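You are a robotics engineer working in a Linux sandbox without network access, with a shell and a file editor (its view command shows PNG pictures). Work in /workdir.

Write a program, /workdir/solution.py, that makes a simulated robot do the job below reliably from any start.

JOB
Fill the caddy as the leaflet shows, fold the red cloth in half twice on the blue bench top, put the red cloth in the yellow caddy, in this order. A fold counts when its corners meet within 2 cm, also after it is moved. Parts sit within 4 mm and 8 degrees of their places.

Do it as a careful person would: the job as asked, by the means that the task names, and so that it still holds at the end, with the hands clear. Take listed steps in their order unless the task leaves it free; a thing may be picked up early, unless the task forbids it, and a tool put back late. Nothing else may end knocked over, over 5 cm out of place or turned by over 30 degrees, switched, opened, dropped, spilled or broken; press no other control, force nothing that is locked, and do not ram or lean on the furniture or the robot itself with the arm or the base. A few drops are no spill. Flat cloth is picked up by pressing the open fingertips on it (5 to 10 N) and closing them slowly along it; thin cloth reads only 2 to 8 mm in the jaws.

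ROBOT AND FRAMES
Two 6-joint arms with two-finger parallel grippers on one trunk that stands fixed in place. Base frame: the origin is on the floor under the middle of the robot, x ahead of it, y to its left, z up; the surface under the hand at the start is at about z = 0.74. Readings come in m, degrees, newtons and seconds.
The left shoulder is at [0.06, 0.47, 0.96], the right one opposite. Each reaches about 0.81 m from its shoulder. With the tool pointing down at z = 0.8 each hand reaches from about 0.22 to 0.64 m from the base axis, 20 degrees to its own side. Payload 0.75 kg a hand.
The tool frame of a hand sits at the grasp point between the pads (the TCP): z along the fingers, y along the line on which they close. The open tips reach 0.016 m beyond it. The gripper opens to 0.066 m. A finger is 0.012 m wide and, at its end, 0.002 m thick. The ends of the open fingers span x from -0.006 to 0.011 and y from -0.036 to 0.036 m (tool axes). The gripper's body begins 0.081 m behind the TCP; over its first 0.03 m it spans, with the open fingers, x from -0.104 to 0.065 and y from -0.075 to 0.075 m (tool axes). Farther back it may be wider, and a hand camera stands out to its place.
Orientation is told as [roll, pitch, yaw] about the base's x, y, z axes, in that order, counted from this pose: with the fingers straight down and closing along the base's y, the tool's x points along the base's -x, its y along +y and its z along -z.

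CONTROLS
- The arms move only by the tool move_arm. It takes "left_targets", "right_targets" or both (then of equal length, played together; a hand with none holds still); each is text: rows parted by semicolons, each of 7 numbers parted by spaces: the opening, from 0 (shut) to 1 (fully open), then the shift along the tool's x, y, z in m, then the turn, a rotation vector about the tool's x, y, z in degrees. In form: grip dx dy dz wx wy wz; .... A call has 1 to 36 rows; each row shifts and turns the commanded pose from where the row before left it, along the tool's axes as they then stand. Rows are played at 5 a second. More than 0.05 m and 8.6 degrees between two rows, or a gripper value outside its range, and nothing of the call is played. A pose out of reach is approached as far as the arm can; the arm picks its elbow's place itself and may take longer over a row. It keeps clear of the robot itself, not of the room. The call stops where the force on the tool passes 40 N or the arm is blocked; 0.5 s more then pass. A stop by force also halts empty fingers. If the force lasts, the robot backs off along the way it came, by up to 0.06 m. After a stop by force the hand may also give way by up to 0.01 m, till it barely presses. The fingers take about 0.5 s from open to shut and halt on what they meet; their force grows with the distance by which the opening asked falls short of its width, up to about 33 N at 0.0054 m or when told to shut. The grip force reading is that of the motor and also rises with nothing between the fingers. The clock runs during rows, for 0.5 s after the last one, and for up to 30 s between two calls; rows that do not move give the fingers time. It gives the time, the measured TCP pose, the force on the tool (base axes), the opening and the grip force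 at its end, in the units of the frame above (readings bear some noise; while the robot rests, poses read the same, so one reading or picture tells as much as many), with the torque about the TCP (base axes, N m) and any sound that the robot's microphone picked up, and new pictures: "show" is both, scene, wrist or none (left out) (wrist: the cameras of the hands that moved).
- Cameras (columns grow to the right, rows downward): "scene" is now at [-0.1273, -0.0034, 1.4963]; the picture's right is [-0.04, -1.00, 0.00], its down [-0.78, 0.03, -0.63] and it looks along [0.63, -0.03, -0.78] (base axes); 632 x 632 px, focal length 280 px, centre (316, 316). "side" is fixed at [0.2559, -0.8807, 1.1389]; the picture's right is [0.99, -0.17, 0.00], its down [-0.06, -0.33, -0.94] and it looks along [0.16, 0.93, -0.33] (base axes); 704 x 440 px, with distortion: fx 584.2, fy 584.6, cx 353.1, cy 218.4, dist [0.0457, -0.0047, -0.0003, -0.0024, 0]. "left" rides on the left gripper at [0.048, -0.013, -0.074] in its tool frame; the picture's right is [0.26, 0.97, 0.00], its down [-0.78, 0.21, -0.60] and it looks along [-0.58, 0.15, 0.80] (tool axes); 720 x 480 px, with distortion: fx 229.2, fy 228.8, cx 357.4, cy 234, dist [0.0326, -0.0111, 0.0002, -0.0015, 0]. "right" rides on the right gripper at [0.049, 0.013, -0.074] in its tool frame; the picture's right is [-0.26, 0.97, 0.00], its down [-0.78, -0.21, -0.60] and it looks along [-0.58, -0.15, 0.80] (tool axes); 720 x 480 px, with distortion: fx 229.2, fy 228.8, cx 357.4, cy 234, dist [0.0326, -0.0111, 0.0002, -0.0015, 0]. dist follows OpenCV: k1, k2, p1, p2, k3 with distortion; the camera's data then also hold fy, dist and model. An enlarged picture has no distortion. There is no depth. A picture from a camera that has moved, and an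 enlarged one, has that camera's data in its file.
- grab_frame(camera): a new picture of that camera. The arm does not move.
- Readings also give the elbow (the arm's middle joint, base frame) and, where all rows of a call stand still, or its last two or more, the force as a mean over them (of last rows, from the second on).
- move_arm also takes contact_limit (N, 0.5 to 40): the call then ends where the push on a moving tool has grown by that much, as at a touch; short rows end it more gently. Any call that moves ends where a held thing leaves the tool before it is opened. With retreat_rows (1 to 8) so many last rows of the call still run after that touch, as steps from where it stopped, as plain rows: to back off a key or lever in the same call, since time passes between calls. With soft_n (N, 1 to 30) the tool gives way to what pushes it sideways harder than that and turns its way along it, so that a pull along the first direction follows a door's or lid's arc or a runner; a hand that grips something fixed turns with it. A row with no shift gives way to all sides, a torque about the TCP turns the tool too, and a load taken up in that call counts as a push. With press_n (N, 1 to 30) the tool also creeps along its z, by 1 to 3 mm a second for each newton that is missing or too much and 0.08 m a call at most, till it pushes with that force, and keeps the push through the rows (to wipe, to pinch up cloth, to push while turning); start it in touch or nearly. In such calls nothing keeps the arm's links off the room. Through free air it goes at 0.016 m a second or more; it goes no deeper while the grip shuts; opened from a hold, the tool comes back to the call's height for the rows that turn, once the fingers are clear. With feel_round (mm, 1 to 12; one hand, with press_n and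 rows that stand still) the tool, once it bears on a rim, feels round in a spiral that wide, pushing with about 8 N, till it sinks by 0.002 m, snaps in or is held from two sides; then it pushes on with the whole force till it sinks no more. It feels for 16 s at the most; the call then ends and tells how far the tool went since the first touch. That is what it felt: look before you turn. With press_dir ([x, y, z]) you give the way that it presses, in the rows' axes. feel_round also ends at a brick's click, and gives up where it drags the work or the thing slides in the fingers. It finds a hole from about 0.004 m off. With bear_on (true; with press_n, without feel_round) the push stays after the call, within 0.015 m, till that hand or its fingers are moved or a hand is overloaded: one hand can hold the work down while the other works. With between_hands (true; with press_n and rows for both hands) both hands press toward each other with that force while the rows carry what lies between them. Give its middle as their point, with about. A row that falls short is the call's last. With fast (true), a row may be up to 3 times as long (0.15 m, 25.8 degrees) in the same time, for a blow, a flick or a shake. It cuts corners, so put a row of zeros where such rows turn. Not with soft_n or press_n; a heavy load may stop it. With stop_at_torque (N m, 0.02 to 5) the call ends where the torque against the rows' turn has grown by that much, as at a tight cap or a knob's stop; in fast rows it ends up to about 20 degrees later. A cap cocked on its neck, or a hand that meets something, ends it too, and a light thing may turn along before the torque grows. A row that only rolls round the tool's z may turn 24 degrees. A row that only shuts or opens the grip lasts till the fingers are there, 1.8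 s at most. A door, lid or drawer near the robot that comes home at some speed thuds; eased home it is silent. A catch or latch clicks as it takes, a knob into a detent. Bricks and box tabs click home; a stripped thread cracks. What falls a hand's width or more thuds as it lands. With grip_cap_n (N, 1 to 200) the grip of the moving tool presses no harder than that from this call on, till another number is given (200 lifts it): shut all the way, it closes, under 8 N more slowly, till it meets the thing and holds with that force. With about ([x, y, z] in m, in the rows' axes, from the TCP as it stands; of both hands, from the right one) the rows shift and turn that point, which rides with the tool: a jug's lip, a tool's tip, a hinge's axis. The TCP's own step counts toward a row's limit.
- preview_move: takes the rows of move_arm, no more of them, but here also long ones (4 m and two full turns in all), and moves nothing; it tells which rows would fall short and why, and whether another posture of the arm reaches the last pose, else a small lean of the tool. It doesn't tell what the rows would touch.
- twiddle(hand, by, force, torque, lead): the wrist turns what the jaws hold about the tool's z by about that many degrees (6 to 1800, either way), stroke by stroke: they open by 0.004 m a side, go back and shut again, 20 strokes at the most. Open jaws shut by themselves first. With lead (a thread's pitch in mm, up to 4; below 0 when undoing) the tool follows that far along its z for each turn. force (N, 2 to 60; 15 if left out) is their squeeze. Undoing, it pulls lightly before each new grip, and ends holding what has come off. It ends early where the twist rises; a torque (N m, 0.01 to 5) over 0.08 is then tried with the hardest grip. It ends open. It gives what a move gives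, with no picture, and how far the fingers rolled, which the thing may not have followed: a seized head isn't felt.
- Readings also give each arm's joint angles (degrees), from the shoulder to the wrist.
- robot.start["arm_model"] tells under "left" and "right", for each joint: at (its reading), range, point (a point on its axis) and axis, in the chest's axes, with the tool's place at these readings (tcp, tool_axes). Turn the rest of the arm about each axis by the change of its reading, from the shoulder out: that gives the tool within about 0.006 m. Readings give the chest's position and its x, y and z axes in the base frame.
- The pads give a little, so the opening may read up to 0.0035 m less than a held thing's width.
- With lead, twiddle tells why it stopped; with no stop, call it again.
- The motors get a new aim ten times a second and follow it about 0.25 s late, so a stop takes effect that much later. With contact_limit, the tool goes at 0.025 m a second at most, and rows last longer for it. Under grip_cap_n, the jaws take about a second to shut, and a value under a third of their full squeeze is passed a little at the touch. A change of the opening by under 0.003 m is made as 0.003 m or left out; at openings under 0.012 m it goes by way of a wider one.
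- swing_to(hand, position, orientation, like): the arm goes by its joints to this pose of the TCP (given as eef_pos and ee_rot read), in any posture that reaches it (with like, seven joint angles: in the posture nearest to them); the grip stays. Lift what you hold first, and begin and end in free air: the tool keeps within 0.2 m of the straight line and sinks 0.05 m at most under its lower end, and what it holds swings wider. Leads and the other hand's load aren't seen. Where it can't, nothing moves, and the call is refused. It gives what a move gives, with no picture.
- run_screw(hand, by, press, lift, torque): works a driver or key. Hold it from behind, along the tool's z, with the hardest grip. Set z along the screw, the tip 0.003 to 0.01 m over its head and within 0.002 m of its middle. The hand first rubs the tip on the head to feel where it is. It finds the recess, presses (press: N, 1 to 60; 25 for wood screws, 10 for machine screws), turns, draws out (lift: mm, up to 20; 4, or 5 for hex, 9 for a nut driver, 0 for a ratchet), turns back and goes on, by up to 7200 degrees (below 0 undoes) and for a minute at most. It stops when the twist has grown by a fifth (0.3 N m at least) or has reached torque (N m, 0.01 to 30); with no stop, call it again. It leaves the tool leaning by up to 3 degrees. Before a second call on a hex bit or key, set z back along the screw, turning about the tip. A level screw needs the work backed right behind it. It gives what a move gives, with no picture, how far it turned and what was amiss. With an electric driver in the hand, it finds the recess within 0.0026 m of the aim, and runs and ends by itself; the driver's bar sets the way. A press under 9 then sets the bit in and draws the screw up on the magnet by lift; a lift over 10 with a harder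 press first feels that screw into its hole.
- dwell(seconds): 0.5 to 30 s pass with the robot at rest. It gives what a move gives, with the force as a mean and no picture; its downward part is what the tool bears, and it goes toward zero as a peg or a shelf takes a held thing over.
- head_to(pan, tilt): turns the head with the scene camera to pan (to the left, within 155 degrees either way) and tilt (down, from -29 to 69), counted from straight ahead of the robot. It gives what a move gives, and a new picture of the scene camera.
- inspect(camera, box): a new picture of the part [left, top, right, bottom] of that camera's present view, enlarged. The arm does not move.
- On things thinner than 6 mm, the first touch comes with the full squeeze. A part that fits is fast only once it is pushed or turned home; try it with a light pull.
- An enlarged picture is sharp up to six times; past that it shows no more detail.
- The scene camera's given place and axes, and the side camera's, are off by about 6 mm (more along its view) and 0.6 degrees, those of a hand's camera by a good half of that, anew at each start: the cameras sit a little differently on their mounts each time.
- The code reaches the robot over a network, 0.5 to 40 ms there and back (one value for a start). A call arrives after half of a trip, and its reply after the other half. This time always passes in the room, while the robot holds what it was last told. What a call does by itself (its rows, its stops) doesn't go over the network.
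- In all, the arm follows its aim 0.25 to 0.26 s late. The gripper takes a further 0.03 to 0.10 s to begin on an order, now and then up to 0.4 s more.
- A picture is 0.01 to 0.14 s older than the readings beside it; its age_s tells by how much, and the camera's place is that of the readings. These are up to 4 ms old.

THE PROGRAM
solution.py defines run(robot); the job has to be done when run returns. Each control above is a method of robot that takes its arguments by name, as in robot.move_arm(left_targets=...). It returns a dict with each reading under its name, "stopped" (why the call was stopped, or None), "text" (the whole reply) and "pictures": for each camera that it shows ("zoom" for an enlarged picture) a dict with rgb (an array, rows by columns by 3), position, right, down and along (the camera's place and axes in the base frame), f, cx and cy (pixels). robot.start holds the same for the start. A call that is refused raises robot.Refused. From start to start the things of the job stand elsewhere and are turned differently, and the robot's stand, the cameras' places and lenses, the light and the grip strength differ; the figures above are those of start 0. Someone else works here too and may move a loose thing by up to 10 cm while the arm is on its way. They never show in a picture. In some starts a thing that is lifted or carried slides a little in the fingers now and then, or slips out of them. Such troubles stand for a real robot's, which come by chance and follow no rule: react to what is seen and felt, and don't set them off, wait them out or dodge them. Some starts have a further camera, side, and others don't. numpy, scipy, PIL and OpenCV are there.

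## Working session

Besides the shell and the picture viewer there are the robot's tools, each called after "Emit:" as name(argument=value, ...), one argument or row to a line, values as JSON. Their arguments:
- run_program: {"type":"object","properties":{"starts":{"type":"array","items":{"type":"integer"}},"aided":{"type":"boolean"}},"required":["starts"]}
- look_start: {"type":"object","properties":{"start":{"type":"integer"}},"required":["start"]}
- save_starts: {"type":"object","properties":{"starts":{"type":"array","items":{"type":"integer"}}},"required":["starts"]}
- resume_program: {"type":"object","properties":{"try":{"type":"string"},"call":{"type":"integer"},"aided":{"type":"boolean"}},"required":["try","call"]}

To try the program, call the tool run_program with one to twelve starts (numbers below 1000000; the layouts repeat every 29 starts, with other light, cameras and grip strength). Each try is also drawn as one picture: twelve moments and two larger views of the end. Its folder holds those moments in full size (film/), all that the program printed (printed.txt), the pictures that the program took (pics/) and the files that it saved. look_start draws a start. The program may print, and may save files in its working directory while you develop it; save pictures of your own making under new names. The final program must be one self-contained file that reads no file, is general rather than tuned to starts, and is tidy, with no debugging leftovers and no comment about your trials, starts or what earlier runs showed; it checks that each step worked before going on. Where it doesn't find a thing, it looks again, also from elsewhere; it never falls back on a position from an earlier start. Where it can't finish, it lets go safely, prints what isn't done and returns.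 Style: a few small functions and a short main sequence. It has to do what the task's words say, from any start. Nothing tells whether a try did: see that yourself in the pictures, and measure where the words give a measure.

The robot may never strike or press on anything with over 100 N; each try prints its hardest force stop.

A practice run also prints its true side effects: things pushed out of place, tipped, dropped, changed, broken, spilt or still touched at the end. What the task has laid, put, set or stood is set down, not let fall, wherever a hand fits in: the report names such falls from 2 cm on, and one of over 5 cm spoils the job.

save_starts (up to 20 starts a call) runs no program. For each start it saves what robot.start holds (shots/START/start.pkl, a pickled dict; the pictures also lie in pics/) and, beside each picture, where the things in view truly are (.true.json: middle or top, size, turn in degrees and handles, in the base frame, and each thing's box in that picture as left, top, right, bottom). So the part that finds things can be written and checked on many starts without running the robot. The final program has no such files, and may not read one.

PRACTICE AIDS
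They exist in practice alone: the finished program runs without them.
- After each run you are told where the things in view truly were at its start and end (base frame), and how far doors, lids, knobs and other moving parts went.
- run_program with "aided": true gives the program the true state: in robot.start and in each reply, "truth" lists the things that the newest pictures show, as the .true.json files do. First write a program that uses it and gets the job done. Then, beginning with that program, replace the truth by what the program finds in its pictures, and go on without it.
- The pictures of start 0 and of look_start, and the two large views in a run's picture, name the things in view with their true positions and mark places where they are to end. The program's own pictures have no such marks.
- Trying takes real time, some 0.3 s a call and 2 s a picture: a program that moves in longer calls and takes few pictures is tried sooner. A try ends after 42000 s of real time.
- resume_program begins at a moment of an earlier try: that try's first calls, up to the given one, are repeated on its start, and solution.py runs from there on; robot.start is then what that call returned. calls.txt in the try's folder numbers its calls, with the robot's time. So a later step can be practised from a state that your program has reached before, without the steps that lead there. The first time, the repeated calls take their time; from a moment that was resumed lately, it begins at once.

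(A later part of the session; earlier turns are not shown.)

```bash
cd /workdir && cat src/b_item.py src/d_fill.py
```

```text
# ---------------------------------------------------------------- the parts

Part = collections.namedtuple("Part", "name cap body height radius shoulder cap_radius cap_foot grip")
BOTTLE = (0.085, 0.0177, 0.06, 0.0135, 0.07, 0.087)
PEN = (0.125, 0.0067, 0.1, 0.0077, 0.1, 0.114)
PARTS = [*(Part(colour, colour, "white", *BOTTLE) for colour in ("purple", "blue", "green", "red")),
         Part("spirit", "black", "black", 0.089, 0.0124, 0.062, 0.0095, 0.072, 0.089),
         Part("thermometer", "orange", "grey", *PEN), Part("marker", "black", "black", *PEN)]

PALETTE = [                         # how things show, in shade and in gloss
    ("bench", 130, 155, 180), ("bench", 158, 176, 200), ("white", 215, 215, 215), ("grey", 115, 120, 132),
    ("black", 55, 52, 56), ("black", 85, 84, 90), ("yellow", 200, 175, 50), ("yellow", 235, 225, 150),
    ("yellow", 160, 130, 30), ("orange", 225, 135, 50), ("orange", 230, 160, 95), ("purple", 170, 88, 208),
    ("blue", 70, 125, 215), ("blue", 105, 155, 230), ("green", 80, 187, 117), ("red", 217, 86, 85),
    ("red", 225, 135, 133)]


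def colours(view):
    """For each pixel, the name of the nearest colour of the palette; the bench sets the white balance."""
    def tone(rgb):
        return np.log(np.asarray(rgb) + 12) @ [[1.6, 0, 0.15], [-1.6, 1, 0.15], [0, -1, 0.15]]

    ahead = view.on_plane(np.indices(view.rgb.shape[:2])[::-1].transpose(1, 2, 0), BENCH)[..., 0]
    bench = view.rgb[(view.rgb[..., 2] > 1.1 * view.rgb[..., 0] + 5) & (ahead > 0.25) & (ahead < 0.85)]
    gains = PALETTE[0][1:] / np.median(bench, 0) if len(bench) else np.ones(3)
    tones = tone(view.rgb * np.sqrt(gains * gains.mean()))
    return np.array([name for name, *_ in PALETTE])[np.argmin([norm(tones - tone(rgb), axis=2) for _, *rgb in PALETTE], 0)]


def coverage(view, mask, feet, heights, widths):
    """For each foot of a standing part, the share of points at these heights and sideways offsets that fall on the mask."""
    sides = unit(np.cross(UP, feet - view.pose[:3, 3]))[:, None]
    height, width = np.array(list(itertools.product(heights, widths))).T[..., None]
    return np.nan_to_num(sample(mask.astype(np.float32), view.pixel(feet[:, None] + UP * height + sides * width))).mean(1)


def likeness(view, masks, part, feet):
    """For each foot, how well the colours on and round the part's cap and body fit, from 0 to 1."""
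    def share(which, heights, widths):
        return coverage(view, masks[which], feet, heights, widths)

    cap, body = np.linspace(part.cap_foot, part.height, 4), np.linspace(part.height - 0.08, part.cap_foot - 0.025, 5)
    inside, outside = np.array([-0.7, 0, 0.7]), np.array([-1, 1])
    return (share(0, cap, inside * part.cap_radius) * (0.4 + 0.6 * share(1, body, inside * part.radius))
            * (1 - share(0, cap, outside * (part.cap_radius + 0.004)))
            * (1 - share(0, [part.height + 1.5 * part.cap_radius + 0.004], inside * part.cap_radius) / 2)
            * (1 - share(1, body, outside * (part.radius + 0.004))))


def find_part(view, part):
    """The likeliest poses of a standing part in a picture, best first."""
    tones = colours(view)
    masks, cap = (tones == part.cap, tones == part.body), (part.cap_foot + part.height) / 2
    feet = view.on_plane(np.argwhere(masks[0][::2, ::2])[:, ::-1] * 2, BENCH + 0.002 + cap) - UP * cap
    feet = feet[(feet[:, 0] > 0.17) & (feet[:, 0] < 0.8)][:30000]
    scores = likeness(view, masks, part, feet) if len(feet) else np.zeros(1)
    for _ in range(4):
        if scores.max() > 0.15:
            yield frame(origin=feet[scores.argmax()])
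            scores = scores * (norm(feet - feet[scores.argmax()], axis=1) > 0.03)


def part_edges(part, eye):
    """Short edges on a part's outline and under its cap, seen from a point; all in the part's frame."""
    facing, edges = heading(eye), []
    for radius, low, high in ((part.radius, 0.001, part.shoulder), (part.cap_radius, part.cap_foot, part.height - 0.001)):
        half = np.arccos(min(radius / norm(eye[:2]), 1))
        for side, z in itertools.product((-half, half), np.arange(low + 0.002, high - 0.002, 0.002)):
            edges.append([along(facing + side) * radius + UP * (z + end) for end in (0, 0.0005)])
        rims = [(low, eye[2] > 0 or low > 0.001)] + [(high, eye[2] < high)] * (low > 0.001)
        for z, near in rims:
            for angle in np.linspace(-half, half, 20) if near else np.linspace(half, 2 * np.pi - half, 28):
                edges.append([along(facing + angle + end) * radius + UP * z for end in (-0.02, 0.02)])
    return np.transpose(edges, (1, 0, 2))


def contrast(before, after):
    """Over 1 where two colours differ clearly."""
    return norm(before - after, axis=-1) / (0.0125 * (before + after).mean(-1) + 2)


def fit_part(view, part, pose, spread):
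    """A part's pose (origin at its foot) fitted to a picture, and the share of its edges there that were met.

    The spread bounds the shift of its top and its lean from the given pose.
    """
    edges = part_edges(part, apply(inv(pose), view.pose[:3, 3])) - UP * part.height
    smooth, blurred = (cv2.GaussianBlur(view.rgb, (0, 0), sigma) for sigma in (1, 2.5))
    steps = np.random.default_rng(0).uniform(-1, 1, (3000, 6)) * np.r_[spread, 0]
    tops = pose @ frame(origin=UP * part.height) @ np.array([nudge(step) for step in steps])
    middle, normal = middles(view.pixel(apply_each(tops, edges[:, ::2])))
    scores = np.nansum(np.minimum(contrast(sample(blurred, middle + 2 * normal), sample(blurred, middle - 2 * normal)), 6), 1)

    def strength(pixels):
        rows = sample(smooth, pixels)
        return np.log2(1 + contrast(rows[:, :-4], rows[:, 4:]))

    fits = []
    for top in tops[np.argsort(-scores)[:6]]:
        x, _, met = fit_edges(lambda x: view.pixel(apply(top @ nudge(np.r_[x, 0]), edges)), strength,
                              np.array(spread) / 2, (10, 6, 4, 3, 3))
        top = top @ nudge(np.r_[x, 0])
        shown = np.isfinite(sample(smooth[..., 0], view.pixel(apply(top, edges)))).mean()
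        fits.append((top @ frame(origin=-UP * part.height), met.mean() / max(shown, 0.6)))
    return max(fits, key=lambda fit: fit[1])


def fit_near(view, part, pose):
    """The same for a standing part near a pose; where its edges are faint, the search starts from its colours."""
    fits = [fit_part(view, part, pose, (0.015, 0.015, 0.009, 0.02, 0.02))]
    if fits[0][1] < 0.55:
        fits.append(fit_part(view, part, pose, (0.027, 0.027, 0.012, 0.03, 0.03)))
        seeded = [fit_part(view, part, guess, (0.004, 0.004, 0.008, 0.02, 0.02)) for guess in find_part(view, part)]
        fits += [fit for fit in seeded if norm((fit[0] - pose)[:2, 3]) < 0.03]
    return max(fits, key=lambda fit: fit[1])


# ---------------------------------------------------------------- filling the caddy

CARRY = 0.135                       # how far a part is lifted to pass over the others


def corners_round(part, pose, margin):
    reach = part.radius + margin
    return apply(pose, list(itertools.product((-reach, reach), (-reach, reach), (-0.01, part.height + 0.005))))


def seat(caddy, part):
    """A part's pose in its hole."""
    return caddy @ frame(origin=(*HOLES[part.name][:2], FLOOR))


def grasp(part, foot, yaw, tilt):
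    return tool_pose(foot + UP * part.grip, yaw, tilt)


def work_area(cell):
    y = cell.caddy[1, 3]
    return np.array(list(itertools.product((0.2, 0.7), (y - 0.36, y + 0.5), (BENCH, BENCH + 0.12))))


def overview(cell):
    """A scene picture of the work area; if the caddy has been moved, it is found anew."""
    cell.clear()
    if abs(cell.reply["head pan, tilt"][0]) > 5:
        cell.turn_head(0)
    view, corners = cell.scene(work_area(cell)), caddy_corners(cell.caddy)
    eye, _, met = fit_caddy(view, cell.caddy, (0.003, 0.005))
    keep('over',view,cell.right,PARTS[0],T=dict(TRUTH),G=getattr(cell,'G',None)) #DEV
    print('over',met.sum(),np.abs(view.pixel(corners, eye) - view.pixel(corners)).max().round(1)) #DEV
    if met.sum() < 80 or np.abs(view.pixel(corners, eye) - view.pixel(corners)).max() > 3:
        survey(cell)
        view = cell.scene(work_area(cell))
    return view


def lookouts(cell, view):
    """Pictures to search in, each with its camera: the scene's, then the hands' from above."""
    yield view, cell.scene
    for arm, y in ((cell.right, cell.caddy[1, 3]), (cell.left, cell.caddy[1, 3] + 0.35)):
        point = np.array([0.3, np.clip(y, arm.shoulder[1] - 0.4, arm.shoulder[1] + 0.4), 1.1])
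        arm.swing(tool_pose(point, 0, rad(15)))
        yield arm.look(work_area(cell)), arm.look
        arm.park()


def seated(cell, part):
    """Whether a part's cap shows where it belongs, to one of the cameras."""
    goal = seat(cell.caddy, part)
    for _, camera in lookouts(cell, None):
        view = camera(corners_round(part, goal, 0.03))
        cover = coverage(view, colours(view) == part.cap, goal[None, :3, 3],
                         np.linspace(part.cap_foot + 0.003, part.height, 5), np.linspace(-0.6, 0.6, 5) * part.cap_radius)
        print('seated',part.name,cover,err(cell,part,goal)) #DEV
        if cover[0] > 0.3:
            return True
    return False


def locate(cell, view, part):
    """The pose of a standing part. In its stand a pen may lean; it is then taken as upright under its top."""
    for view, camera in lookouts(cell, view):
        for guess in find_part(view, part):
            close = camera(corners_round(part, guess, 0.03))
            for lean in (0.003, 0.06):
                pose, share = fit_part(close, part, guess, (0.012, 0.012, 0.003, lean, lean))
                keep('cand',close,cell.right,part,fit=pose,G=getattr(cell,'G',None)) #DEV
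                print('cand',part.name,lean,round(share,2),pose[:3,3],pose[:2,2]) #DEV
                if share > 0.47:
                    return frame(origin=apply(pose, UP * part.height) - UP * part.height)
    raise Trouble(f"the {part.name} isn't seen standing anywhere")


def awkwardness(arm, part, foot, yaw, tilt):
    """How awkward it is to hold a standing part in this way; inf if the arm can't."""
    pose = grasp(part, foot, yaw, tilt)
    swerve, stretch = np.arccos(np.cos(yaw - arm.bearing(foot))), arm.stretch(shifted(pose, UP * 0.04))
    bend = arm.bend(pose @ frame(origin=(0, 0, -0.055)))
    if swerve > rad(160) - 2 * tilt * (tilt > rad(20)) or not 0.2 + 0.25 * np.sin(tilt) < stretch <= STRETCH or bend < 0.12:
        return np.inf
    to_eye = unit(((pose @ arm.mount)[:3, 3] - foot)[:2])
    ways = [(seat(arm.cell.caddy, other)[:3, 3] - foot)[:2] for other in PARTS[:PARTS.index(part)]]
    hidden = any(norm(way) < 0.055 and unit(way) @ to_eye > 0.7 for way in ways)
    strain = 10 * max(0, stretch - 0.555) + 2 * max(0, 0.35 - bend)
    return tilt + swerve * (0.05 + tilt) + strain + hidden


def plan(arm, part, start, goal, tilts):
    """The least awkward way to move a part between two points: (awkwardness, tilt, yaw to take, yaw to set down)."""
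    yaws, ways = rad(np.arange(0, 360, 10)), []
    for tilt in rad(tilts):
        costs = np.array([[awkwardness(arm, part, foot, yaw, tilt) for yaw in yaws] for foot in (start, goal)])
        ways.append((costs.min(1).sum(), tilt, *yaws[costs.argmin(1)]))
    return min(ways)


def free_spots(cell, view):
    """Points of the bench and of the caddy's bay with nothing near them."""
    tones = colours(view)
    bench = np.array(list(itertools.product(np.arange(0.28, 0.56, 0.02), np.arange(-0.7, 0.3, 0.02), [BENCH])))
    bay = apply(cell.caddy, list(itertools.product((-0.09, -0.06, -0.03), (-0.08, -0.04, 0, 0.04, 0.08), [FLOOR])))
    round_them = [along(angle) * reach for angle in rad(np.arange(0, 360, 20)) for reach in (0.01, 0.022, 0.034)]
    return np.concatenate([spots[sample(np.float32(tones == colour), view.pixel(spots[:, None] + round_them)).min(1) > 0.5]
                           for spots, colour in ((bench, "bench"), (bay, "yellow"))])


def choose_move(cell, spots, part, foot):
    """Arm, goal and way: into the hole if that can be done, else to a better place on the bench."""
    goal = seat(cell.caddy, part)
    for arm in (cell.right, cell.left):
        way = plan(arm, part, foot, goal[:3, 3], range(0, 31, 5))
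        if way[0] < np.inf and (arm is cell.right or arm.stretch(grasp(part, goal[:3, 3], way[3], way[1])) < 0.56):
            return arm, goal, way
    top = UP * (part.grip + 0.04)
    arm = min(cell.arms, key=lambda arm: arm.least_tilt(foot + top) + (arm is cell.left) * 0.1)

    def by_way_of(spot):
        """The lean that the move to a spot needs, and how awkward it is to set down there and to take up again."""
        tilt, again = max(arm.least_tilt(at + top) for at in (foot, spot)), cell.right.least_tilt(spot + top)
        if tilt + again == np.inf:
            return np.inf, tilt
        return (min(awkwardness(arm, part, spot, arm.bearing(spot) + swerve, tilt) for swerve in (-0.5, 0, 0.5))
                + 2 * awkwardness(cell.right, part, spot, cell.right.bearing(spot), again)
                + 0.2 * norm(spot - foot) + 5 * max(0, 0.33 - spot[0])), tilt

    costs, tilts = np.reshape([by_way_of(spot) for spot in spots], (-1, 2)).T
    for i in np.argsort(costs)[:np.isfinite(costs).sum()]:
        way = plan(arm, part, foot, spots[i], np.degrees(tilts[i]) + np.arange(0, 7, 2))
        if way[0] < np.inf:
            return arm, frame(origin=spots[i]), way
    raise Trouble(f"no arm can move the {part.name}")


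def take(arm, part, pose, yaw, tilt):
    """Grip a standing part by its cap and lift it."""
    hover = grasp(part, pose[:3, 3], yaw, tilt) @ frame(origin=(0, 0, -0.055))
    arm.swing(arm.raised(hover, 0.06))
    arm.grip = 2 * part.cap_radius / 0.066 + 0.33
    arm.move(hover)
    view = arm.look(corners_round(part, pose, 0.025))
    seen, share = fit_near(view, part, pose)
    keep('take',view,arm,part,fit=seen,guess=pose) #DEV
    print('take',part.name,arm.side,round(share,2),(gap(pose,seen)*U).round(1)) #DEV
    if share < 0.45:
        raise Trouble(f"the {part.name} is no longer there")
    goal = grasp(part, seen[:3, 3] + (seen[:3, 2] - UP) * part.grip, yaw, tilt) @ frame(origin=(-0.0015, 0, 0))
    arm.move(goal @ frame(origin=(0, 0, -0.012)), step=0.02)
    arm.settle(goal, 0.0025, 3)
    arm.jaws(*np.arange(arm.grip - 0.07, (2 * part.cap_radius - 0.002) / 0.066, -0.055), 0, 0, grip_cap_n=25)
    say(arm,'shut',goal) #DEV
    if not 2 * part.cap_radius - 0.005 < arm.reading("finger_gap") < 2 * part.radius + 0.004:
        raise Trouble(f"the fingers missed the {part.name}")
    hand = arm.hand()
    arm.held = inv(hand) @ frame(pose[:3, :3], seen[:3, 3])
    arm.move(shifted(hand, UP * 0.034), arm.raised(hand, CARRY), step=0.015)


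def sight_held(arm, part, sightings, points=()):
    """Measure how the part lies in the fingers, in a picture that also holds the points.
    Reflections and edges behind it can mislead, so the sighting nearest to the others counts."""
    hand = arm.hand()
    view = arm.look([*corners_round(part, hand @ arm.held, 0.02), *points])
    pose, share = fit_part(view, part, hand @ arm.held, (0.004, 0.004, 0.004, 0.03, 0.03))
    slid, more = fit_part(view, part, hand @ arm.held, (0.008, 0.008, 0.02, 0.25, 0.25))
    print('held',TRUTH.get(N[part.name],{}).get('tilt'),round(share,2),round(more,2),(twist(inv(hand@arm.held)@pose)*U).round(1),(twist(inv(hand@arm.held)@slid)*U).round(1),'foot',(apply(inv(hand),pose[:3,3])*1e3).round(1),'cap',(apply(inv(hand)@pose,UP*part.grip)*1e3).round(1)) #DEV
    keep('held',view,arm,part,fit=pose,guess=hand@arm.held) #DEV
    if max(share, more) < 0.45:
        raise Trouble(f"the {part.name} isn't seen in the fingers")
    if more > share + 0.12:
        sightings.clear()
        pose = slid
    sightings.insert(0, inv(hand) @ pose)
    arm.held = min(sightings, key=lambda held: sum(norm((held - other)[:3, 3]) for other in sightings))
    return view


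def sight_hole(arm, part, goal, sightings):
    """Look at the held part over the caddy. Gives its seat as the arm would go to it, if enough of the caddy shows."""
    caddy = arm.cell.caddy
    view = sight_held(arm, part, sightings, corners_round(part, seat(caddy, part), 0.04)[::2] + UP * RIM)
    eye, _, met = fit_caddy(view, caddy)
    print('hole',met.sum(),(gap(view.pose,eye)*U).round(1),((seat(view.pose @ inv(eye) @ caddy, part)-goal)[:3,3]*1e3).round(1)) #DEV
    return seat(view.pose @ inv(eye) @ caddy, part) if met.sum() >= 20 else goal


def upright(arm, goal, yaw):
    """The tool's pose, at about that yaw, that stands the held part on the goal."""
    pose = goal @ inv(arm.held)
    return goal @ frame(turn(UP * (yaw + np.pi / 2 - heading(pose[:, 1])))) @ inv(arm.held)


def lower(arm, goal, mouth):
    """Lower the held part's foot to the goal, or till it meets something; it is brought dead on line
    at the height of the hole's mouth. Gives the height that is left."""
    lagging, foot = 0, (arm.hand() @ arm.held)[:3, 3]
    for _ in range(40):
        miss, height = goal[:3, 3] - foot, foot[2] - goal[2, 3]
        if height < 0.001 or lagging > 0.0045:
            break
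        inside = height < mouth - 0.005
        off_line = 0 < height - mouth < 0.005 and norm(miss[:2]) > 0.0006 and lagging < 0.002
        drop = min(height, 0.005) if inside else 0 if off_line else 0.002
        due = foot + arm.creep(arm.held[:3, 3], np.r_[miss[:2] * (0 if inside else 0.8), -drop])
        foot = (arm.hand() @ arm.held)[:3, 3]
        lagging = max(0, 0.9 * lagging + foot[2] - due[2])
        print('  low',((foot-goal[:3,3])*1e3).round(1),drop,round(lagging*1e3,1),arm.reading('force')) #DEV
    return foot[2] - goal[2, 3]


def let_go(arm, room):
    """Open by so much and withdraw."""
    arm.jaws(*np.minimum((np.r_[0.003, 0.007, room] + arm.reading("finger_gap")) / 0.066, 1))
    arm.held, hand = None, arm.hand()
    arm.move(arm.raised(hand, 0.035), arm.raised(hand, 0.09), step=0.015)


def feel_in(arm, goal):
    """Feel round for the hole with a part that bears on its rim. Gives the height that is left."""
    arm.cell.call("move_arm", **{f"{arm.side}_targets": "0 0 0 0 0 0 0; 0 0 0 0 0 0 0"},
                  press_n=5, feel_round=4, press_dir=(-arm.hand()[2, :3]).tolist())
    arm.aim, arm.stopped = arm.read(), True
    return (arm.hand() @ arm.held - goal)[2, 3]


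def insert(arm, part, yaw):
    """Put the held part into its hole."""
    goal, mouth = seat(arm.cell.caddy, part), RIM - FLOOR
    arm.carry(arm.raised(upright(arm, goal, yaw), CARRY))
    for attempt in range(4):
        sightings = [arm.held]
        for height in (0.055, 0.035 - 0.004 * attempt, 0.012):
            arm.move(arm.raised(upright(arm, goal, yaw), mouth + height), step=0.015)
            goal = sight_hole(arm, part, goal, sightings)
        left = lower(arm, goal, mouth)
        print('left',part.name,round(left*1e3,1)) #DEV
        if left > 0.012:
            left = feel_in(arm, goal)
            print('felt-in',part.name,round(left*1e3,1)) #DEV
        if left < 0.012:
            return let_go(arm, 0.011)
        arm.move(arm.raised(arm.hand(), 0.03), step=0.01)
    raise Trouble(f"the {part.name} doesn't go into its hole")


def stand(arm, part, goal, yaw):
    """Stand the held part on the bench."""
    arm.carry(arm.raised(upright(arm, goal, yaw), CARRY))
    sightings = [arm.held]
    for height in (0.06, 0.03):
        arm.move(arm.raised(upright(arm, goal, yaw), height), step=0.015)
        with contextlib.suppress(Trouble):
            sight_held(arm, part, sightings)
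    arm.move(shifted(upright(arm, goal, yaw), UP * 0.014), step=0.015)
    lower(arm, frame(origin=(*(arm.hand() @ arm.held)[:2, 3], goal[2, 3] - 0.02)), -1)
    if TRUTH: arm.cell.scene(corners_round(part,goal,.03)); print('stood',part.name,err(arm.cell,part,goal)) #DEV
    let_go(arm, 0.028)


def recover(arm, part, spots):
    """After a mishap: stand what the hand still holds on a free spot, and withdraw."""
    with contextlib.suppress(Trouble):
        if arm.held is not None and arm.reading("finger_gap") > 0.008:
            hand = arm.hand()
            arm.move(arm.raised(hand, 0.034), arm.raised(hand, 0.08), step=0.015)
            for spot in sorted(spots, key=lambda spot: norm(spot - hand[:3, 3])):
                if arm.reaches(shifted(upright(arm, frame(origin=spot), arm.bearing(spot)), UP * 0.04)):
                    return stand(arm, part, frame(origin=spot), arm.bearing(spot))
    if arm.held is not None and arm.reading("finger_gap") > 0.008:
        raise Trouble(f"the {part.name} can't be put down")
    let_go(arm, 0.015)


def stow(cell, part):
    """Bring a part into its hole, by way of the bench where no one grip reaches both places."""
    view = overview(cell)
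    for _ in range(7):
        spots, pose = free_spots(cell, view), locate(cell, view, part)
        print('loc',part.name,pose[:3,3],err(cell,part,pose)) #DEV
        arm, goal, (_, tilt, yaw, end_yaw) = choose_move(cell, spots, part, pose[:3, 3])
        print('plan',arm.side,goal[:3,3],np.degrees([tilt,yaw,end_yaw]).round()) #DEV
        direct = np.allclose(goal, seat(cell.caddy, part))
        try:
            take(arm, part, pose, yaw, tilt)
            insert(arm, part, end_yaw) if direct else stand(arm, part, goal, end_yaw)
        except Trouble as trouble:
            print(f"{trouble}; trying again")
            recover(arm, part, spots)
            direct = False
        view = overview(cell)
        if direct and seated(cell, part):
            return
        cell.clear()
    raise Trouble(f"the {part.name} isn't in its hole")


def fill(cell):
    for part in PARTS:
        stow(cell, part)
```

```bash
cd /workdir && cat src/b_view.py src/k2.py src/x_dev.py src/x_dev2.py src/x_resume.py src/j2.py src/i2.py
```

```text
# ---------------------------------------------------------------- pictures

MOUNT_SPREAD = np.array([0.0025, 0.0025, 0.0035, 0.004, 0.004, 0.004])   # how far a hand's camera may sit off its place


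class View:
    """A picture with its camera's pose and lens."""

    def __init__(self, picture):
        axes = np.c_[picture["right"], picture["down"], picture["along"]]
        self.rgb = cv2.GaussianBlur(picture["rgb"].astype(np.float32), (0, 0), 0.8)
        self.told = frame(Rotation.from_matrix(axes).as_matrix(), picture["position"])
        self.pose = self.told
        self.focal = np.array([picture["f"], picture.get("fy", picture["f"])])
        self.centre = np.array([picture["cx"], picture["cy"]]) - 0.5
        self.dist = np.array(picture.get("dist", np.zeros(5)), float)

    def pixel(self, points, pose=None):
        """Where points of the base frame show; those behind the camera fall outside."""
        local = apply(inv(self.pose if pose is None else pose), points)
        x, y = (np.clip(local[..., i] / np.maximum(local[..., 2], 1e-4), -2.2, 2.2) for i in (0, 1))
        k1, k2, p1, p2, k3 = self.dist
        r = np.minimum(x * x + y * y, 4)
        return self.centre + self.focal * np.stack(
            [x * k + 2 * p1 * x * y + p2 * (r + 2 * x * x), y * k + p1 * (r + 2 * y * y) + 2 * p2 * x * y], -1)

    def on_plane(self, pixels, height):
        """The points at a given height that show at pixels of an undistorted picture."""
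        flat = (pixels - self.centre) / self.focal
        rays = np.insert(flat, 2, 1, axis=-1) @ self.pose[:3, :3].T
        return self.pose[:3, 3] + rays * (height - self.pose[2, 3]) / rays[..., 2:]

    def outline(self, mask, height):
        """The outline of the mask's largest patch, taken to lie at a given height."""
        mask = cv2.morphologyEx(mask.astype(np.uint8), cv2.MORPH_CLOSE, np.ones((3, 3)))
        patches = cv2.findContours(mask, cv2.RETR_EXTERNAL, cv2.CHAIN_APPROX_NONE)[0]
        if not patches:
            raise Trouble("nothing of that colour is in view")
        return self.on_plane(max(patches, key=cv2.contourArea)[:, 0], height)

    def box(self, points):
        """The part of the picture that holds the points."""
        pixels, size = self.pixel(points), np.array(self.rgb.shape[1::-1])
        low, high = np.clip(pixels.min(0), 0, size), np.clip(pixels.max(0), 0, size)
        half = size / 2 * np.clip(((high - low) / size).max(), 1 / 6, 1)
        middle = np.clip((low + high) / 2, half, size - half)
        return [int(round(v)) for v in np.r_[middle - half, middle + half]]


def sample(image, pixels):
    pixels = pixels.astype(np.float32)
    return cv2.remap(image, pixels[..., 0], pixels[..., 1], cv2.INTER_LINEAR, borderValue=(np.nan,) * 4)


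def yellowness(rgb):
    """From 0.2 to 0.6 on the caddy, about 0 on wood and white, below 0 on the bench."""
    red, green, blue = np.moveaxis(rgb, -1, 0)
    return (green - blue - np.abs(red - green)) / (rgb.max(-1) + 10)


def middles(ends):
    """Middle and outward normal of short edges given by the pixels of their two ends."""
    return ends.mean(0), unit((ends[1] - ends[0])[..., ::-1] * [-1, 1])


def fit_edges(project, strength, spread, reaches):
    """Fit a model's edges to a picture.

    project(x) gives the edges' ends in pixels, strength(pixels) the step across them along
    rows of pixels; spread is the prior's deviation of x. Gives x, its information matrix and
    which edges were met.
    """
    x, prior = np.zeros(len(spread)), np.diag(1 / np.square(spread))
    for reach in reaches:
        middle, normal = middles(project(x))
        steps = np.arange(-reach - 2, reach + 2.1, 0.5)
        step = np.nan_to_num(strength(middle[:, None] + steps[:, None] * normal[:, None]))
        peaks = (step[:, 1:-1] > 1) & (step[:, 1:-1] >= np.maximum(step[:, :-2], step[:, 2:]))
        steps, seen = steps[2:-2], peaks.any(1)
        best = np.argmax(peaks * (step * np.exp(-0.5 * (steps / reach) ** 2))[:, 1:-1], 1) + 1
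        before, peak, after = (step[np.arange(len(step)), best + i] for i in (-1, 0, 1))
        fine = 0.25 * np.clip((before - after) / np.minimum(before - 2 * peak + after, -1e-6), -2, 2)
        found = middle + (steps[best] + fine)[:, None] * normal
        for scale in reach / np.array([3, 3, 5, 5]):
            miss, slope = slopes(lambda y: ((project(y).mean(0) - found) * normal).sum(1), x)
            weight = seen / (2 * scale * (1 + (miss / scale) ** 2)) ** 2
            information = slope.T @ (slope * weight[:, None])
            x = x - np.linalg.solve(information + prior, slope.T @ (weight * miss) + prior @ x)
    return x, information, seen & (np.abs(miss) < reaches[-1] / 3)


def fit_fingers(view, mount):
    """The error of a hand camera's mount, from the dark ends of the open fingers; its information; the edges met."""
    outline = np.array([(0.0167, 0.0509, -0.024), (0.0082, 0.0346, 0.016), (0.0082, 0.033, 0.016),
                        (-0.0017, 0.033, 0.016), (-0.0043, 0.033, 0.002)])
    lines = [np.linspace(a, b, int(norm(b - a) / 0.0015) + 1)[1:-1] for a, b in itertools.pairwise(outline)]
    edges = np.concatenate([[line[:-1], line[1:]] for line in lines], 1)
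    edges, bright = np.concatenate([edges, edges[::-1] * [1, -1, 1]], 1), view.rgb.max(2)

    def strength(pixels):
        rows = sample(bright, pixels)
        return (rows[:, 4:] - rows[:, :-4]) / 8

    def fit(start):
        x, information, met = fit_edges(lambda x: view.pixel(edges, mount @ nudge(start + x)), strength,
                                        2 * MOUNT_SPREAD, (12, 8, 5, 3, 3))
        return start + x, information, met

    return max((fit(np.r_[shift, np.zeros(4)]) for shift in itertools.product((-0.005, 0, 0.005), repeat=2)),
               key=lambda fit: fit[2].sum())


# ---------------------------------------------------------------- the caddy

def caddy_edges(eye):
    """Short edges on the caddy's outline and round its holes, seen from a point; all in the caddy's frame.

    The yellow lies to their left. Also tells which of them are rims of plain holes.
    """
    corners = [(-0.13, -0.124), (0.07, -0.124), (0.13, -0.124), (0.13, 0.124), (0.07, 0.124), (-0.13, 0.124)]
    edges = []
    for a, b in itertools.pairwise(np.insert(corners + corners[:1], 2, 0, axis=1)):
        height = 0 if np.cross(eye - a, b - a)[2] > 0 else RIM if min(a[0], b[0]) > 0 else WALL
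        shares = np.arange(0.0035, norm(b - a), 0.007)
        edges += [(a + unit(b - a) * share + UP * height, unit(b - a), False) for share in shares]
    for (x, y, radius), angle in itertools.product(HOLES.values(), rad(np.arange(0, 360, 12))):
        plain = radius < 0.015
        edges.append(([x, y, RIM] + along(angle) * (radius if plain else 0.0227), along(angle - np.pi / 2), plain))
    points, ways, plain = map(np.array, zip(*edges))
    return points + 0.0005 * np.array([-1, 1])[:, None, None] * ways, plain


def best_overlap(view, poses, blur=2):
    """Of many similar poses of the caddy, the one whose edges lie best on the picture's."""
    edges, plain = caddy_edges(apply(inv(poses[len(poses) // 2]), view.pose[:3, 3]))
    score = cv2.GaussianBlur(np.clip(yellowness(view.rgb), 0, 0.2), (0, 0), blur)
    middle, normal = middles(view.pixel(apply_each(poses, edges[:, ~plain])))
    inner, outer = (sample(score, middle + side * blur * normal) for side in (-1.5, 1.5))
    return poses[np.argmax(np.nansum(inner - outer, 1))]


def fit_caddy(view, caddy, spread=(0.01, 0.04), reaches=(24, 14, 8, 5, 3, 3)):
    """The camera pose from which the caddy looks as it does, its information, and the edges met."""
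    edges, plain = caddy_edges(apply(inv(caddy), view.pose[:3, 3]))
    edges = apply(caddy, edges)

    def strength(pixels):
        rows = sample(view.rgb, pixels)
        wide = np.pad(rows, ((0, 0), (8, 3), (0, 0)), "edge")
        yellow, red = yellowness(wide), wide[..., 0] + 1
        inner = np.minimum(yellow[:, :-15], yellow[:, 5:-10])
        fall = np.where(plain[:, None], 1 - red[:, 15:] / red[:, 5:-10], inner - yellow[:, 15:])
        return norm(rows[:, :-4] - rows[:, 4:], axis=2) / 12 * np.clip(fall / 0.08 - 1, 0, 1) * (inner > 0.06)

    x, information, met = max((fit_edges(lambda x: view.pixel(edges, view.pose @ nudge(x)), strength, np.repeat(spread, 3),
                                         reaches[first:]) for first in range(len(reaches) - 2)), key=lambda fit: fit[2].sum())
    return view.pose @ nudge(x), information, met


def search_caddy(view, caddy):
    """The same for a camera whose pose is only roughly known."""
    spins = turn(rad(list(itertools.product(range(-8, 9), range(-8, 9), range(-10, 11, 2)))))
    seen, fits = best_overlap(view, np.array([view.pose @ frame(spin) @ inv(view.pose) @ caddy for spin in spins]), 4), []
    for lean in ((0, 0, 0), (0.04, 0, 0), (-0.04, 0, 0), (0, 0.04, 0), (0, -0.04, 0)):
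        guess = seen @ frame(turn(lean))
        eye, information, met = fit_caddy(view, guess)
        fits.append((caddy @ inv(guess) @ eye, information, met))
    return max(fits, key=lambda fit: fit[2].sum())


def spot_caddy(view):
    """The square of the caddy's size that best covers a scene picture's largest yellow patch."""
    outline, squares = view.outline(yellowness(view.rgb) > 0.17, BENCH + 0.015), []
    for yaw in rad(np.arange(0, 90, 1.5)):
        plan = on_bench(outline.mean(0), yaw) @ frame(origin=(-0.32, -0.32, 0))
        top = cv2.fillPoly(np.zeros((160, 160), np.float32), [np.int32(apply(inv(plan), outline)[:, :2] / 0.004 + 0.5)], 1)
        _, score, _, place = cv2.minMaxLoc(cv2.blur(top, (57, 57)) + cv2.blur(top, (65, 65)) - cv2.blur(top, (75, 75)))
        squares.append((score, yaw, *apply(plan, np.r_[place, 0] * 0.004)))
    _, yaw, *point = max(squares)
    return on_bench(point, yaw)


def find_caddy(view):
    """Search an enlarged scene picture for the caddy's pose."""
    square, fits = spot_caddy(view), []
    for quarter in (0, 90, 180, 270):
        caddy = square @ frame(turn(UP * rad(quarter)))
        for shifts, spins, blur in ((np.arange(-10, 11) * 0.006, np.arange(-9, 10, 3), 5), (np.arange(-4, 5) * 0.003, range(-3, 4), 2)):
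            poses = [caddy @ frame(turn(UP * rad(spin))) for spin in spins]
            caddy = best_overlap(view, np.array([shifted(pose, (x, y, 0)) for pose in poses for x in shifts for y in shifts]), blur)
        eye, _, met = fit_caddy(view, caddy, (0.02, 0.03), (8, 5, 3, 3))
        fits.append((view.pose @ inv(eye) @ caddy, met.sum()))
    pose, met = max(fits, key=lambda fit: fit[1])
    if met < 120:
        raise Trouble("the caddy isn't in this picture")
    return pose


# ---------------------------------------------------------------- the cloth and the bench

def redness(rgb):
    """About 0.6 on the cloth; below 0.2 on the bench, the caddy and wood."""
    red, green, blue = np.moveaxis(rgb, -1, 0)
    return (red - green - np.abs(green - blue)) / (red + 20)


class Cloth:
    """The cloth as a picture shows it. Its corners go near left, near right, far right, far left."""

    def __init__(self, view):
        self.view, self.outline = view, view.outline(redness(view.rgb) > 0.2, BENCH + 0.002)
        angle = rad((cv2.minAreaRect(self.outline[:, :2].astype(np.float32))[2] + 45) % 90 - 45)
        self.corners = np.array([self.outline[np.argmax(self.outline @ along(angle + way))]
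                                 for way in rad([135, 225, 315, 45])])
        self.middle = self.corners.mean(0)
        self.leftward = unit(self.corners[0] - self.corners[1])
        self.ahead = np.cross(self.leftward, UP)
        self.width = norm(self.corners[0] - self.corners[1])
        self.sides = norm(self.corners[[3, 2]] - self.corners[[0, 1]], axis=1)
        self.depth = self.sides.max()

    def rim(self, point, way):
        """Where the outline is met from a point within it, along a way."""
        offsets = self.outline - point
        ahead = offsets[(np.abs(offsets @ np.cross(UP, way)) < 0.02) & (offsets @ way > 0)] @ way
        if not len(ahead):
            raise Trouble("the cloth is out of shape")
        return point + way * np.median(ahead)

    def side_frame(self, right, length):
        """A frame at a right corner, with its y along the near or far side there, fitted over some length."""
        across, onward = ((self.outline - self.corners[right]) @ way for way in (self.leftward, self.ahead))
        side = (np.abs(onward) < 0.035) & (across > 0.02) & (across < length)
        if side.sum() < 10:
            raise Trouble("the cloth is out of shape")
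        return on_bench(self.corner(right), heading(self.ahead) - np.polyfit(across[side], onward[side], 1)[0])

    def corner(self, which, later=None):
        """A corner of the box that holds all the layers there, in this picture or a later one."""
        ways, outline = np.array([self.ahead, self.leftward]), (Cloth(later) if later else self).outline
        ways *= np.sign(ways @ (self.corners[which] - self.middle))[:, None]
        corner = outline[np.argmax(outline @ ways.sum(0))]
        near = outline[norm(outline - corner, axis=1) < 0.04]
        return np.percentile(near @ ways.T, 92, axis=0) @ ways + UP * BENCH

    def shows(self, view):
        """Whether another picture has red all over the cloth's inner part, wherever no finger hides it."""
        rgb = sample(view.rgb, view.pixel(0.7 * self.outline[None] + 0.3 * self.middle))
        red = redness(rgb)[rgb.max(-1) > 70] > 0.2
        return red.sum() > 0.9 * len(red)

    def fit(self, view):
        """The camera pose from which the outline looks as it does, its information, and the edges met."""
        red, edges = redness(view.rgb), np.stack([self.outline[:-12:8], self.outline[12::8]])

        def strength(pixels):
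            rows = sample(red, pixels)
            return (rows[:, :-4] - rows[:, 4:]) / 0.1 * (sample(view.rgb.max(2), pixels)[:, 4:] > 70)

        x, information, met = fit_edges(lambda x: view.pixel(edges, view.pose @ nudge(x)),
                                        strength, np.repeat([0.008, 0.015], 3), (24, 12, 6, 4))
        return view.pose @ nudge(x), information, met


def find_brink(view, xs, ys):
    """Which of the ys is the bench's left edge, where its blue gives way to the pale wall beyond."""
    rgb = sample(view.rgb, view.pixel(np.stack(np.broadcast_arrays(xs[:, None], ys, BENCH), -1)))
    inner, outer = rgb[:, :-8] + 1, rgb[:, 8:] + 1
    steps = np.log(outer[..., 0] / inner[..., 0])
    fading = np.log(inner[..., 2] / outer[..., 2]) + steps
    steps = np.where((inner[..., 2] > 1.2 * inner[..., 0]) & (inner[..., 2] > 70) & (fading > 0.1), steps, 0)
    score = np.convolve(np.nan_to_num(steps).clip(0).mean(0), np.ones(5) / 5, "same")
    if score.max() < 0.03:
        raise Trouble("the bench's edge isn't in view")
    return ys[4 + score.argmax()]
# when does the far half get shorter?
def fill(cell): pass
def lay_in_half(cell, cloth, poses):
    left, right = ((pose @ TIP)[:3, 3] for pose in poses.values())
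    start = frame(turn(UP * heading(np.cross(left - right, UP))), (left + right) / 2)
    half = cloth.depth / 2
    goal = frame(origin=fold_place(cell, cloth)*[0,1,1])
    def go(line,z,rl=0,rr=0,sep=0,tilt=0):
        cell.move({arm:[arm.eased(line@nudge([0,s*sep/2,z,0,-rad(r),0])@inv(start)@leaned(poses[arm],-EX*s*rad(tilt)))] for arm,r,s in ((cell.left,rl,1),(cell.right,rr,-1))},step=.02)
    def note(tag):
        l,r=cell.left.tip(),cell.right.tip(); cell.scene([l+[.05,.03,0],r+[-.05,-.03,-.16],r+[.05,-.03,0],l+[-.05,.03,-.16]]); c=own(cell)
        print('H',tag,mm([c[3,2]-c[0,2],c[2,2]-c[1,2]]),mm([c[0,1]-c[3,1],c[1,1]-c[2,1]]),mm([l[2]-c[0,2],l[2]-c[3,2],r[2]-c[1,2],r[2]-c[2,2]]),mm(norm(l-r)-norm(left-right)))
    go(start,.02); go(start,half/2); go(start,half+.02); note('up')
    A=shifted(goal,EX*.42); H=half+.02
    go(A,H); note('A')
    go(shifted(goal,EX*.48),H,20,20); note('20')
    go(shifted(goal,EX*.51),H,30,30); note('30')
    go(shifted(goal,EX*.53),H,30,45); note('45')
    go(shifted(goal,EX*.53),H,30,45,-.01); note('slack')
    go(shifted(goal,EX*.53),H,30,45,.005); note('taut')
    go(shifted(goal,EX*.53),H,30,45,0); note('again')
    go(A,H); note('back')
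    go(A,H,-15,-15); note('-15')
    go(shifted(goal,EX*.51),H,30,30); note('30')
    raise KeyError('END')
def withdraw(cell): pass
import pickle
np.set_printoptions(precision=3,suppress=True,linewidth=170)
TRUTH={}
import builtins
_log=open('log.txt','w')
def print(*a): builtins.print(*a,file=_log,flush=True)
_call=Cell.call
def _note(r):
    for t in r.get('truth') or []: TRUTH[t['name']+('T' if 'top' in t else '')]=t
def _spy(self,control,**a):
    r=_call(self,control,**a); _note(r)
    if r.get('stopped'): print('STOP',r['time_s'],r['stopped'][:90],[(r[s+'_eef_pos'],r[s+'_force']) for s in ('left','right') if s+' hand' in r['stopped']])
    extra=[l for l in r['text'].split('\n') if not l.startswith(('left_','right_','time_s','chest','head pan','truth','left joints','right joints','stopped','stops so')) and l.strip()]
    if extra and control in ('move_arm','swing_to'): print('TEXT',r.get('time_s'),' | '.join(extra)[:260])
    return r
Cell.call=_spy
U=np.repeat([1e3,57.3],3)
LAYS=np.array([[0.455, -0.2, 0.384, 0.258], [0.51, -0.227, 0.398, 0.266], [0.509, -0.284, 0.399, 0.239], [0.534, -0.249, 0.385, 0.236], [0.44, -0.045, 0.404, 0.432], [0.511, -0.257, 0.401, 0.272], [0.56, -0.494, 0.455, 0.02], [0.455, -0.35, 0.384, 0.06], [0.557, -0.21, 0.459, 0.298], [0.496, -0.358, 0.41, 0.104], [0.455, -0.2, 0.41, 0.204], [0.471, -0.299, 0.384, 0.208], [0.474, -0.45, 0.415, 0.072], [0.505, -0.15, 0.447, 0.284], [0.455, -0.3, 0.387, 0.146], [0.487, -0.394, 0.405, 0.165], [0.507, -0.344, 0.383, 0.118], [0.455, -0.2, 0.415, 0.232], [0.51, -0.259, 0.407, 0.264], [0.481, -0.324, 0.418, 0.088], [0.539, -0.256, 0.397, 0.171], [0.447, -0.406, 0.377, 0.079], [0.526, -0.317, 0.388, 0.114], [0.48, -0.354, 0.385, 0.134], [0.483, -0.216, 0.386, 0.219], [0.455, -0.2, 0.403, 0.221], [0.473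, -0.22, 0.414, 0.266], [0.488, -0.237, 0.413, 0.227], [0.565, -0.34, 0.419, 0.154]])
def layout():
    return int(np.argmin(norm(LAYS-[*TRUTH['yellow caddy']['centre'][:2],*TRUTH['red cloth']['centre'][:2]],axis=1)))
def say(arm,tag='',goal=None):
    H=arm.hand()
    print(tag,arm.side[0],'t',arm.cell.reply['time_s'],H[:3,3],'' if goal is None else (gap(goal,H)*U).round(1),'F',arm.reading('force'),'gap',arm.reading('finger_gap'),arm.reading('gripper_force'))
def to_scene(cell):
    t=TRUTH['yellow caddy']; return cell.caddy@inv(frame(turn(UP*rad(t['yaw'])),(*t['centre'][:2],BENCH)))
def cloth_old(cell,tag='',pic=True):
    if not hasattr(cell,'cbox'):
        m=np.array(TRUTH['red cloth']['centre']); cell.cbox=m+np.array([[-.2,.25,0],[.2,-.25,0],[.2,.25,.12],[-.2,-.25,0]])
    if pic: cell.scene(cell.cbox)
    t=TRUTH['red cloth']; c=apply(cell.G,t['own_corners'])
    print(tag,'cloth',(c-[0,0,.74]).__mul__(1000).round().astype(int).tolist(),t['top_z'],t.get('lies_open')); return c

def guarded(f):
    def run(robot):
        try: f(robot)
        except Exception:
            import traceback; print(traceback.format_exc()[-700:])
    return run
N={'purple':'purple capped bottle','blue':'blue capped bottle','green':'green capped bottle','red':'red capped bottle','spirit':'small spirit bottle','thermometer':'thermometer case','marker':'black labelling marker'}
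D=[]
def keep(tag,v,arm,part,**more):
    D.append(dict(tag=tag,k=part.name,rgb=cv2.imencode('.png',v.rgb.astype(np.uint8))[1],pose=v.pose,focal=v.focal,centre=v.centre,dist=v.dist,hand=arm.hand(),truth=dict(TRUTH.get(N[part.name],{})),caddy=arm.cell.caddy,**more))
    pickle.dump(D[-1],open('d.pkl','ab'))
def err(cell,part,pose):
    t=TRUTH.get(N[part.name])
    if not t: return ''
    return ((apply(pose,UP*part.height/2)-apply(cell.G,t['centre']))*1e3).round(1),round((np.degrees(heading(pose[:,0])-heading(cell.G[:,0]))-t['yaw']+90+180)%360-180),t['tilt']
def again(robot):
    """pop the next queued experiment and rebuild the cell of its try"""
    import os,types
    jobs=eval(open('/workdir/queue.txt').read())
    here=np.array(robot.start['left_joint angles']); t=robot.start['time_s']
    for i,(name,kw) in enumerate(jobs):
        if not any(abs(float(l.split()[1])-t)<.11 and 'swing_to' in l for l in open(f'/workdir/runs/{name}/calls.txt') if l[0].isdigit()): continue
        try: os.close(os.open(f'/workdir/q/{i}',os.O_CREAT|os.O_EXCL)); break
        except FileExistsError: pass
    print('JOB',i,name,kw)
    s=pickle.load(open(f"/workdir/runs/{kw.pop('state',name)}/{kw.pop('file','state')}.pkl","rb"))
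    first=s.get('start') or pickle.load(open(f"/workdir/shots/{name.split('start')[1]}/start.pkl",'rb'))
    cell=Cell(types.SimpleNamespace(start=first)); cell.robot,cell.reply,cell.first,cell.more=robot,robot.start,first,s.get('more',{}); _note(first)
    cell.caddy,cell.G,cell.scene_error=s['caddy'],s['G'],s['se']
    for a,e in zip(cell.arms,s['errors']): a.errors,a.doubt,a.aim,a.leaning=e; a.grip=.45
    cell.lenses['scene']=View(cell.call('head_to',pan=s.get('pan',0),tilt=50)['pictures']['scene'])
    return cell,kw
V=dict(off=.0035,tilt=6,most=41,skip=0,tab=.024,gx=.06,hz=.003,hn=4,ex=.008,ey=.002)
def own(cell): return apply(cell.G, TRUTH['red cloth']['own_corners'])
def spread(c): return int(round(1e3*max(norm(a-b) for a in c for b in c)))
def mm(x): return (np.array(x)*1e3).round().astype(int).tolist()
def cloth_truth(cell,tag,seen=None,pic=False,F=None):
    if not TRUTH: return
    if pic:
        m=apply(cell.G,TRUTH['red cloth']['centre']); t=cell.left.tip(); m=(m+t)/2 if t[2]<1.06 else m; m[2]=.8; cell.scene(m+np.array([[-.15,.25,-.06],[.15,-.25,0],[.15,.2,.14],[-.15,-.25,-.06]]))
    c=own(cell); t=TRUTH['red cloth']
    print('C',tag,cell.reply['time_s'],mm(c[0]-[0,0,BENCH]),'rel',mm(c[1:]-c[0]),'S',spread(c),'pairs',spread(c[[0,3]]),spread(c[[1,2]]),t['top_z'],t['lies_open'],
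      '' if F is None else ('inF',mm(apply(inv(F),c)[:,:2].mean(0)),mm(apply(inv(F),apply(cell.G,t['corners']))[:,:2])))
    if seen is not None: print('  seen',mm((seen.corners-apply(cell.G,t['corners'])[[np.argmin(norm(apply(cell.G,t['corners'])-k,axis=1)) for k in seen.corners]])[:,:2]),'box-own',mm((seen.corner(0)-c[0])[:2]),mm((seen.corner(1)-c[1])[:2]),'size',mm([seen.depth,seen.width]),round(np.degrees(heading(seen.ahead))))
def intool(arm):
    if TRUTH: print('  tool',mm(apply(inv(arm.hand()@TIP),own(arm.cell))),arm.reading('finger_gap'),arm.reading('gripper_force'))
def caddy_truth(cell,pose):
    if not TRUTH: return
    t=TRUTH['yellow caddyT']; T=cell.G@frame(turn(UP*rad(t['yaw'])),(*t['top'][:2],BENCH))@frame(origin=(.028,0,0))
    print('caddy',T[:2,3],t['yaw'],'off plan',(gap(pose,T)*U).round()[[0,1,5]],'seen',(gap(T,cell.caddy)*U).round()[[0,1,5]],[np.r_[e[0],e[2]].round().astype(int).tolist() for p in PARTS for e in [err(cell,p,seat(T,p))] if e])
def begin(robot,arms=(0,1)):
    cell=Cell(robot); _note(robot.start); k=layout(); survey(cell); cell.G=to_scene(cell)
    for i in arms: calibrate(cell.arms[i]); cell.arms[i].park()
    return cell,k
def save(cell,name='state'):
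    if not TRUTH: return
    cell.clear(); cell.left.swing(tool_pose((0.27,0.62,1.085),rad(35))); print('SAVE',name,cell.reply['time_s']); pickle.dump(dict(start=getattr(cell,'first',cell.robot.start),more=getattr(cell,'more',{}),errors=[(a.errors,a.doubt,a.aim,a.leaning) for a in cell.arms],caddy=cell.caddy,G=cell.G,se=cell.scene_error,pan=round(cell.reply['head pan, tilt'][0]/10)*10),open(name+'.pkl','wb'))
def start_no(robot):
    import glob
    for f in glob.glob('/workdir/shots/*/start.pkl'):
        s=pickle.load(open(f,'rb'))
        if s['left_joint angles']==robot.start['left_joint angles'] and np.allclose(s['pictures']['scene']['position'],robot.start['pictures']['scene']['position'],atol=1e-5): return int(f.split('/')[-2])
    return -1
def inF(cell,tag,F,pic=False):
    if not TRUTH: return
    if pic: cell.scene(apply(F,[[-.18,.03,0],[.05,-.42,0],[.05,.03,.2],[-.18,-.42,0]]))
    c=apply(inv(F),own(cell)); print('F',tag,mm(c[[0,3,1,2]]),'d',mm((c[[0,3]].mean(0)-c[[1,2]].mean(0))[:2]),'S',spread(c),cell.left.reading('finger_gap'))
def ab(cell,poses):
    if not TRUTH: return
    cell.view=cell.scene(box_round(cell.cloth.outline,.04)); c=own(cell); out=[]
    for arm,n,f in ((cell.left,0,3),(cell.right,1,2)):
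        u=unit(c[f]-c[n]); t=arm.tip(); out.append(np.array([(t-c[n])@u,(c[f]-t)@u]))
    return np.array(out)
def pack(v): return dict(rgb=cv2.imencode('.png',v.rgb.astype(np.uint8))[1],pose=v.pose,focal=v.focal,centre=v.centre,dist=v.dist)
def pinch_note(cell,poses,A):
    if not TRUTH: return
    C=ab(cell,poses)
    print('Q',*[f"| t{np.degrees(np.arccos(-poses[a][2,2])):.0f} {mm(A[i,0]-A[i,1])} {mm(A[i]-C[i])} ={mm(C[i,0]-C[i,1])} g{a.reading('finger_gap')*1e4:.0f}" for i,a in enumerate(poses)])
    pickle.dump(dict(before=pack(cell.cloth.view),after=pack(cell.view),tips=[a.tip() for a in poses],own=own(cell),A=A,C=C,gaps=[a.reading('finger_gap') for a in poses]),open('pinch.pkl','ab'))
def lnote(cell,tag):
    if not TRUTH: return
    cell.scene([[.28,-.03,.74],[.6,-.03,.74],[.55,.25,.92],[.28,.25,.74]]); c=own(cell); l,r=cell.left.tip(),cell.right.tip()
    print('L',tag,'left',mm(c[0]-l),mm(c[3]-l),'right',mm(c[1]-r),mm(c[2]-r),'pairs',spread(c[[0,3]]),spread(c[[1,2]]),'bend',[round(float(a.bend(a.hand())),2) for a in cell.arms])
_run=run
def run(robot):
    if robot.start['time_s']<1: return _run(robot)
    cell,kw=again(robot)
    for a in cell.arms: a.grip=1
    V.update(kw.get('V',{}))
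    try: exec(kw['do'])
    except Exception:
        import traceback; print(traceback.format_exc()[-600:])
# first fold only
V['again']=2
def fill(cell): pass
def fold(cell):
    flat = see_cloth(cell)
    size = np.array([flat.depth, flat.width])
    persist(cell, first_fold, flat.depth, till=lambda: halved(cell, size, 0))
    raise KeyError('END')
def fold(cell): raise Trouble('END')
```

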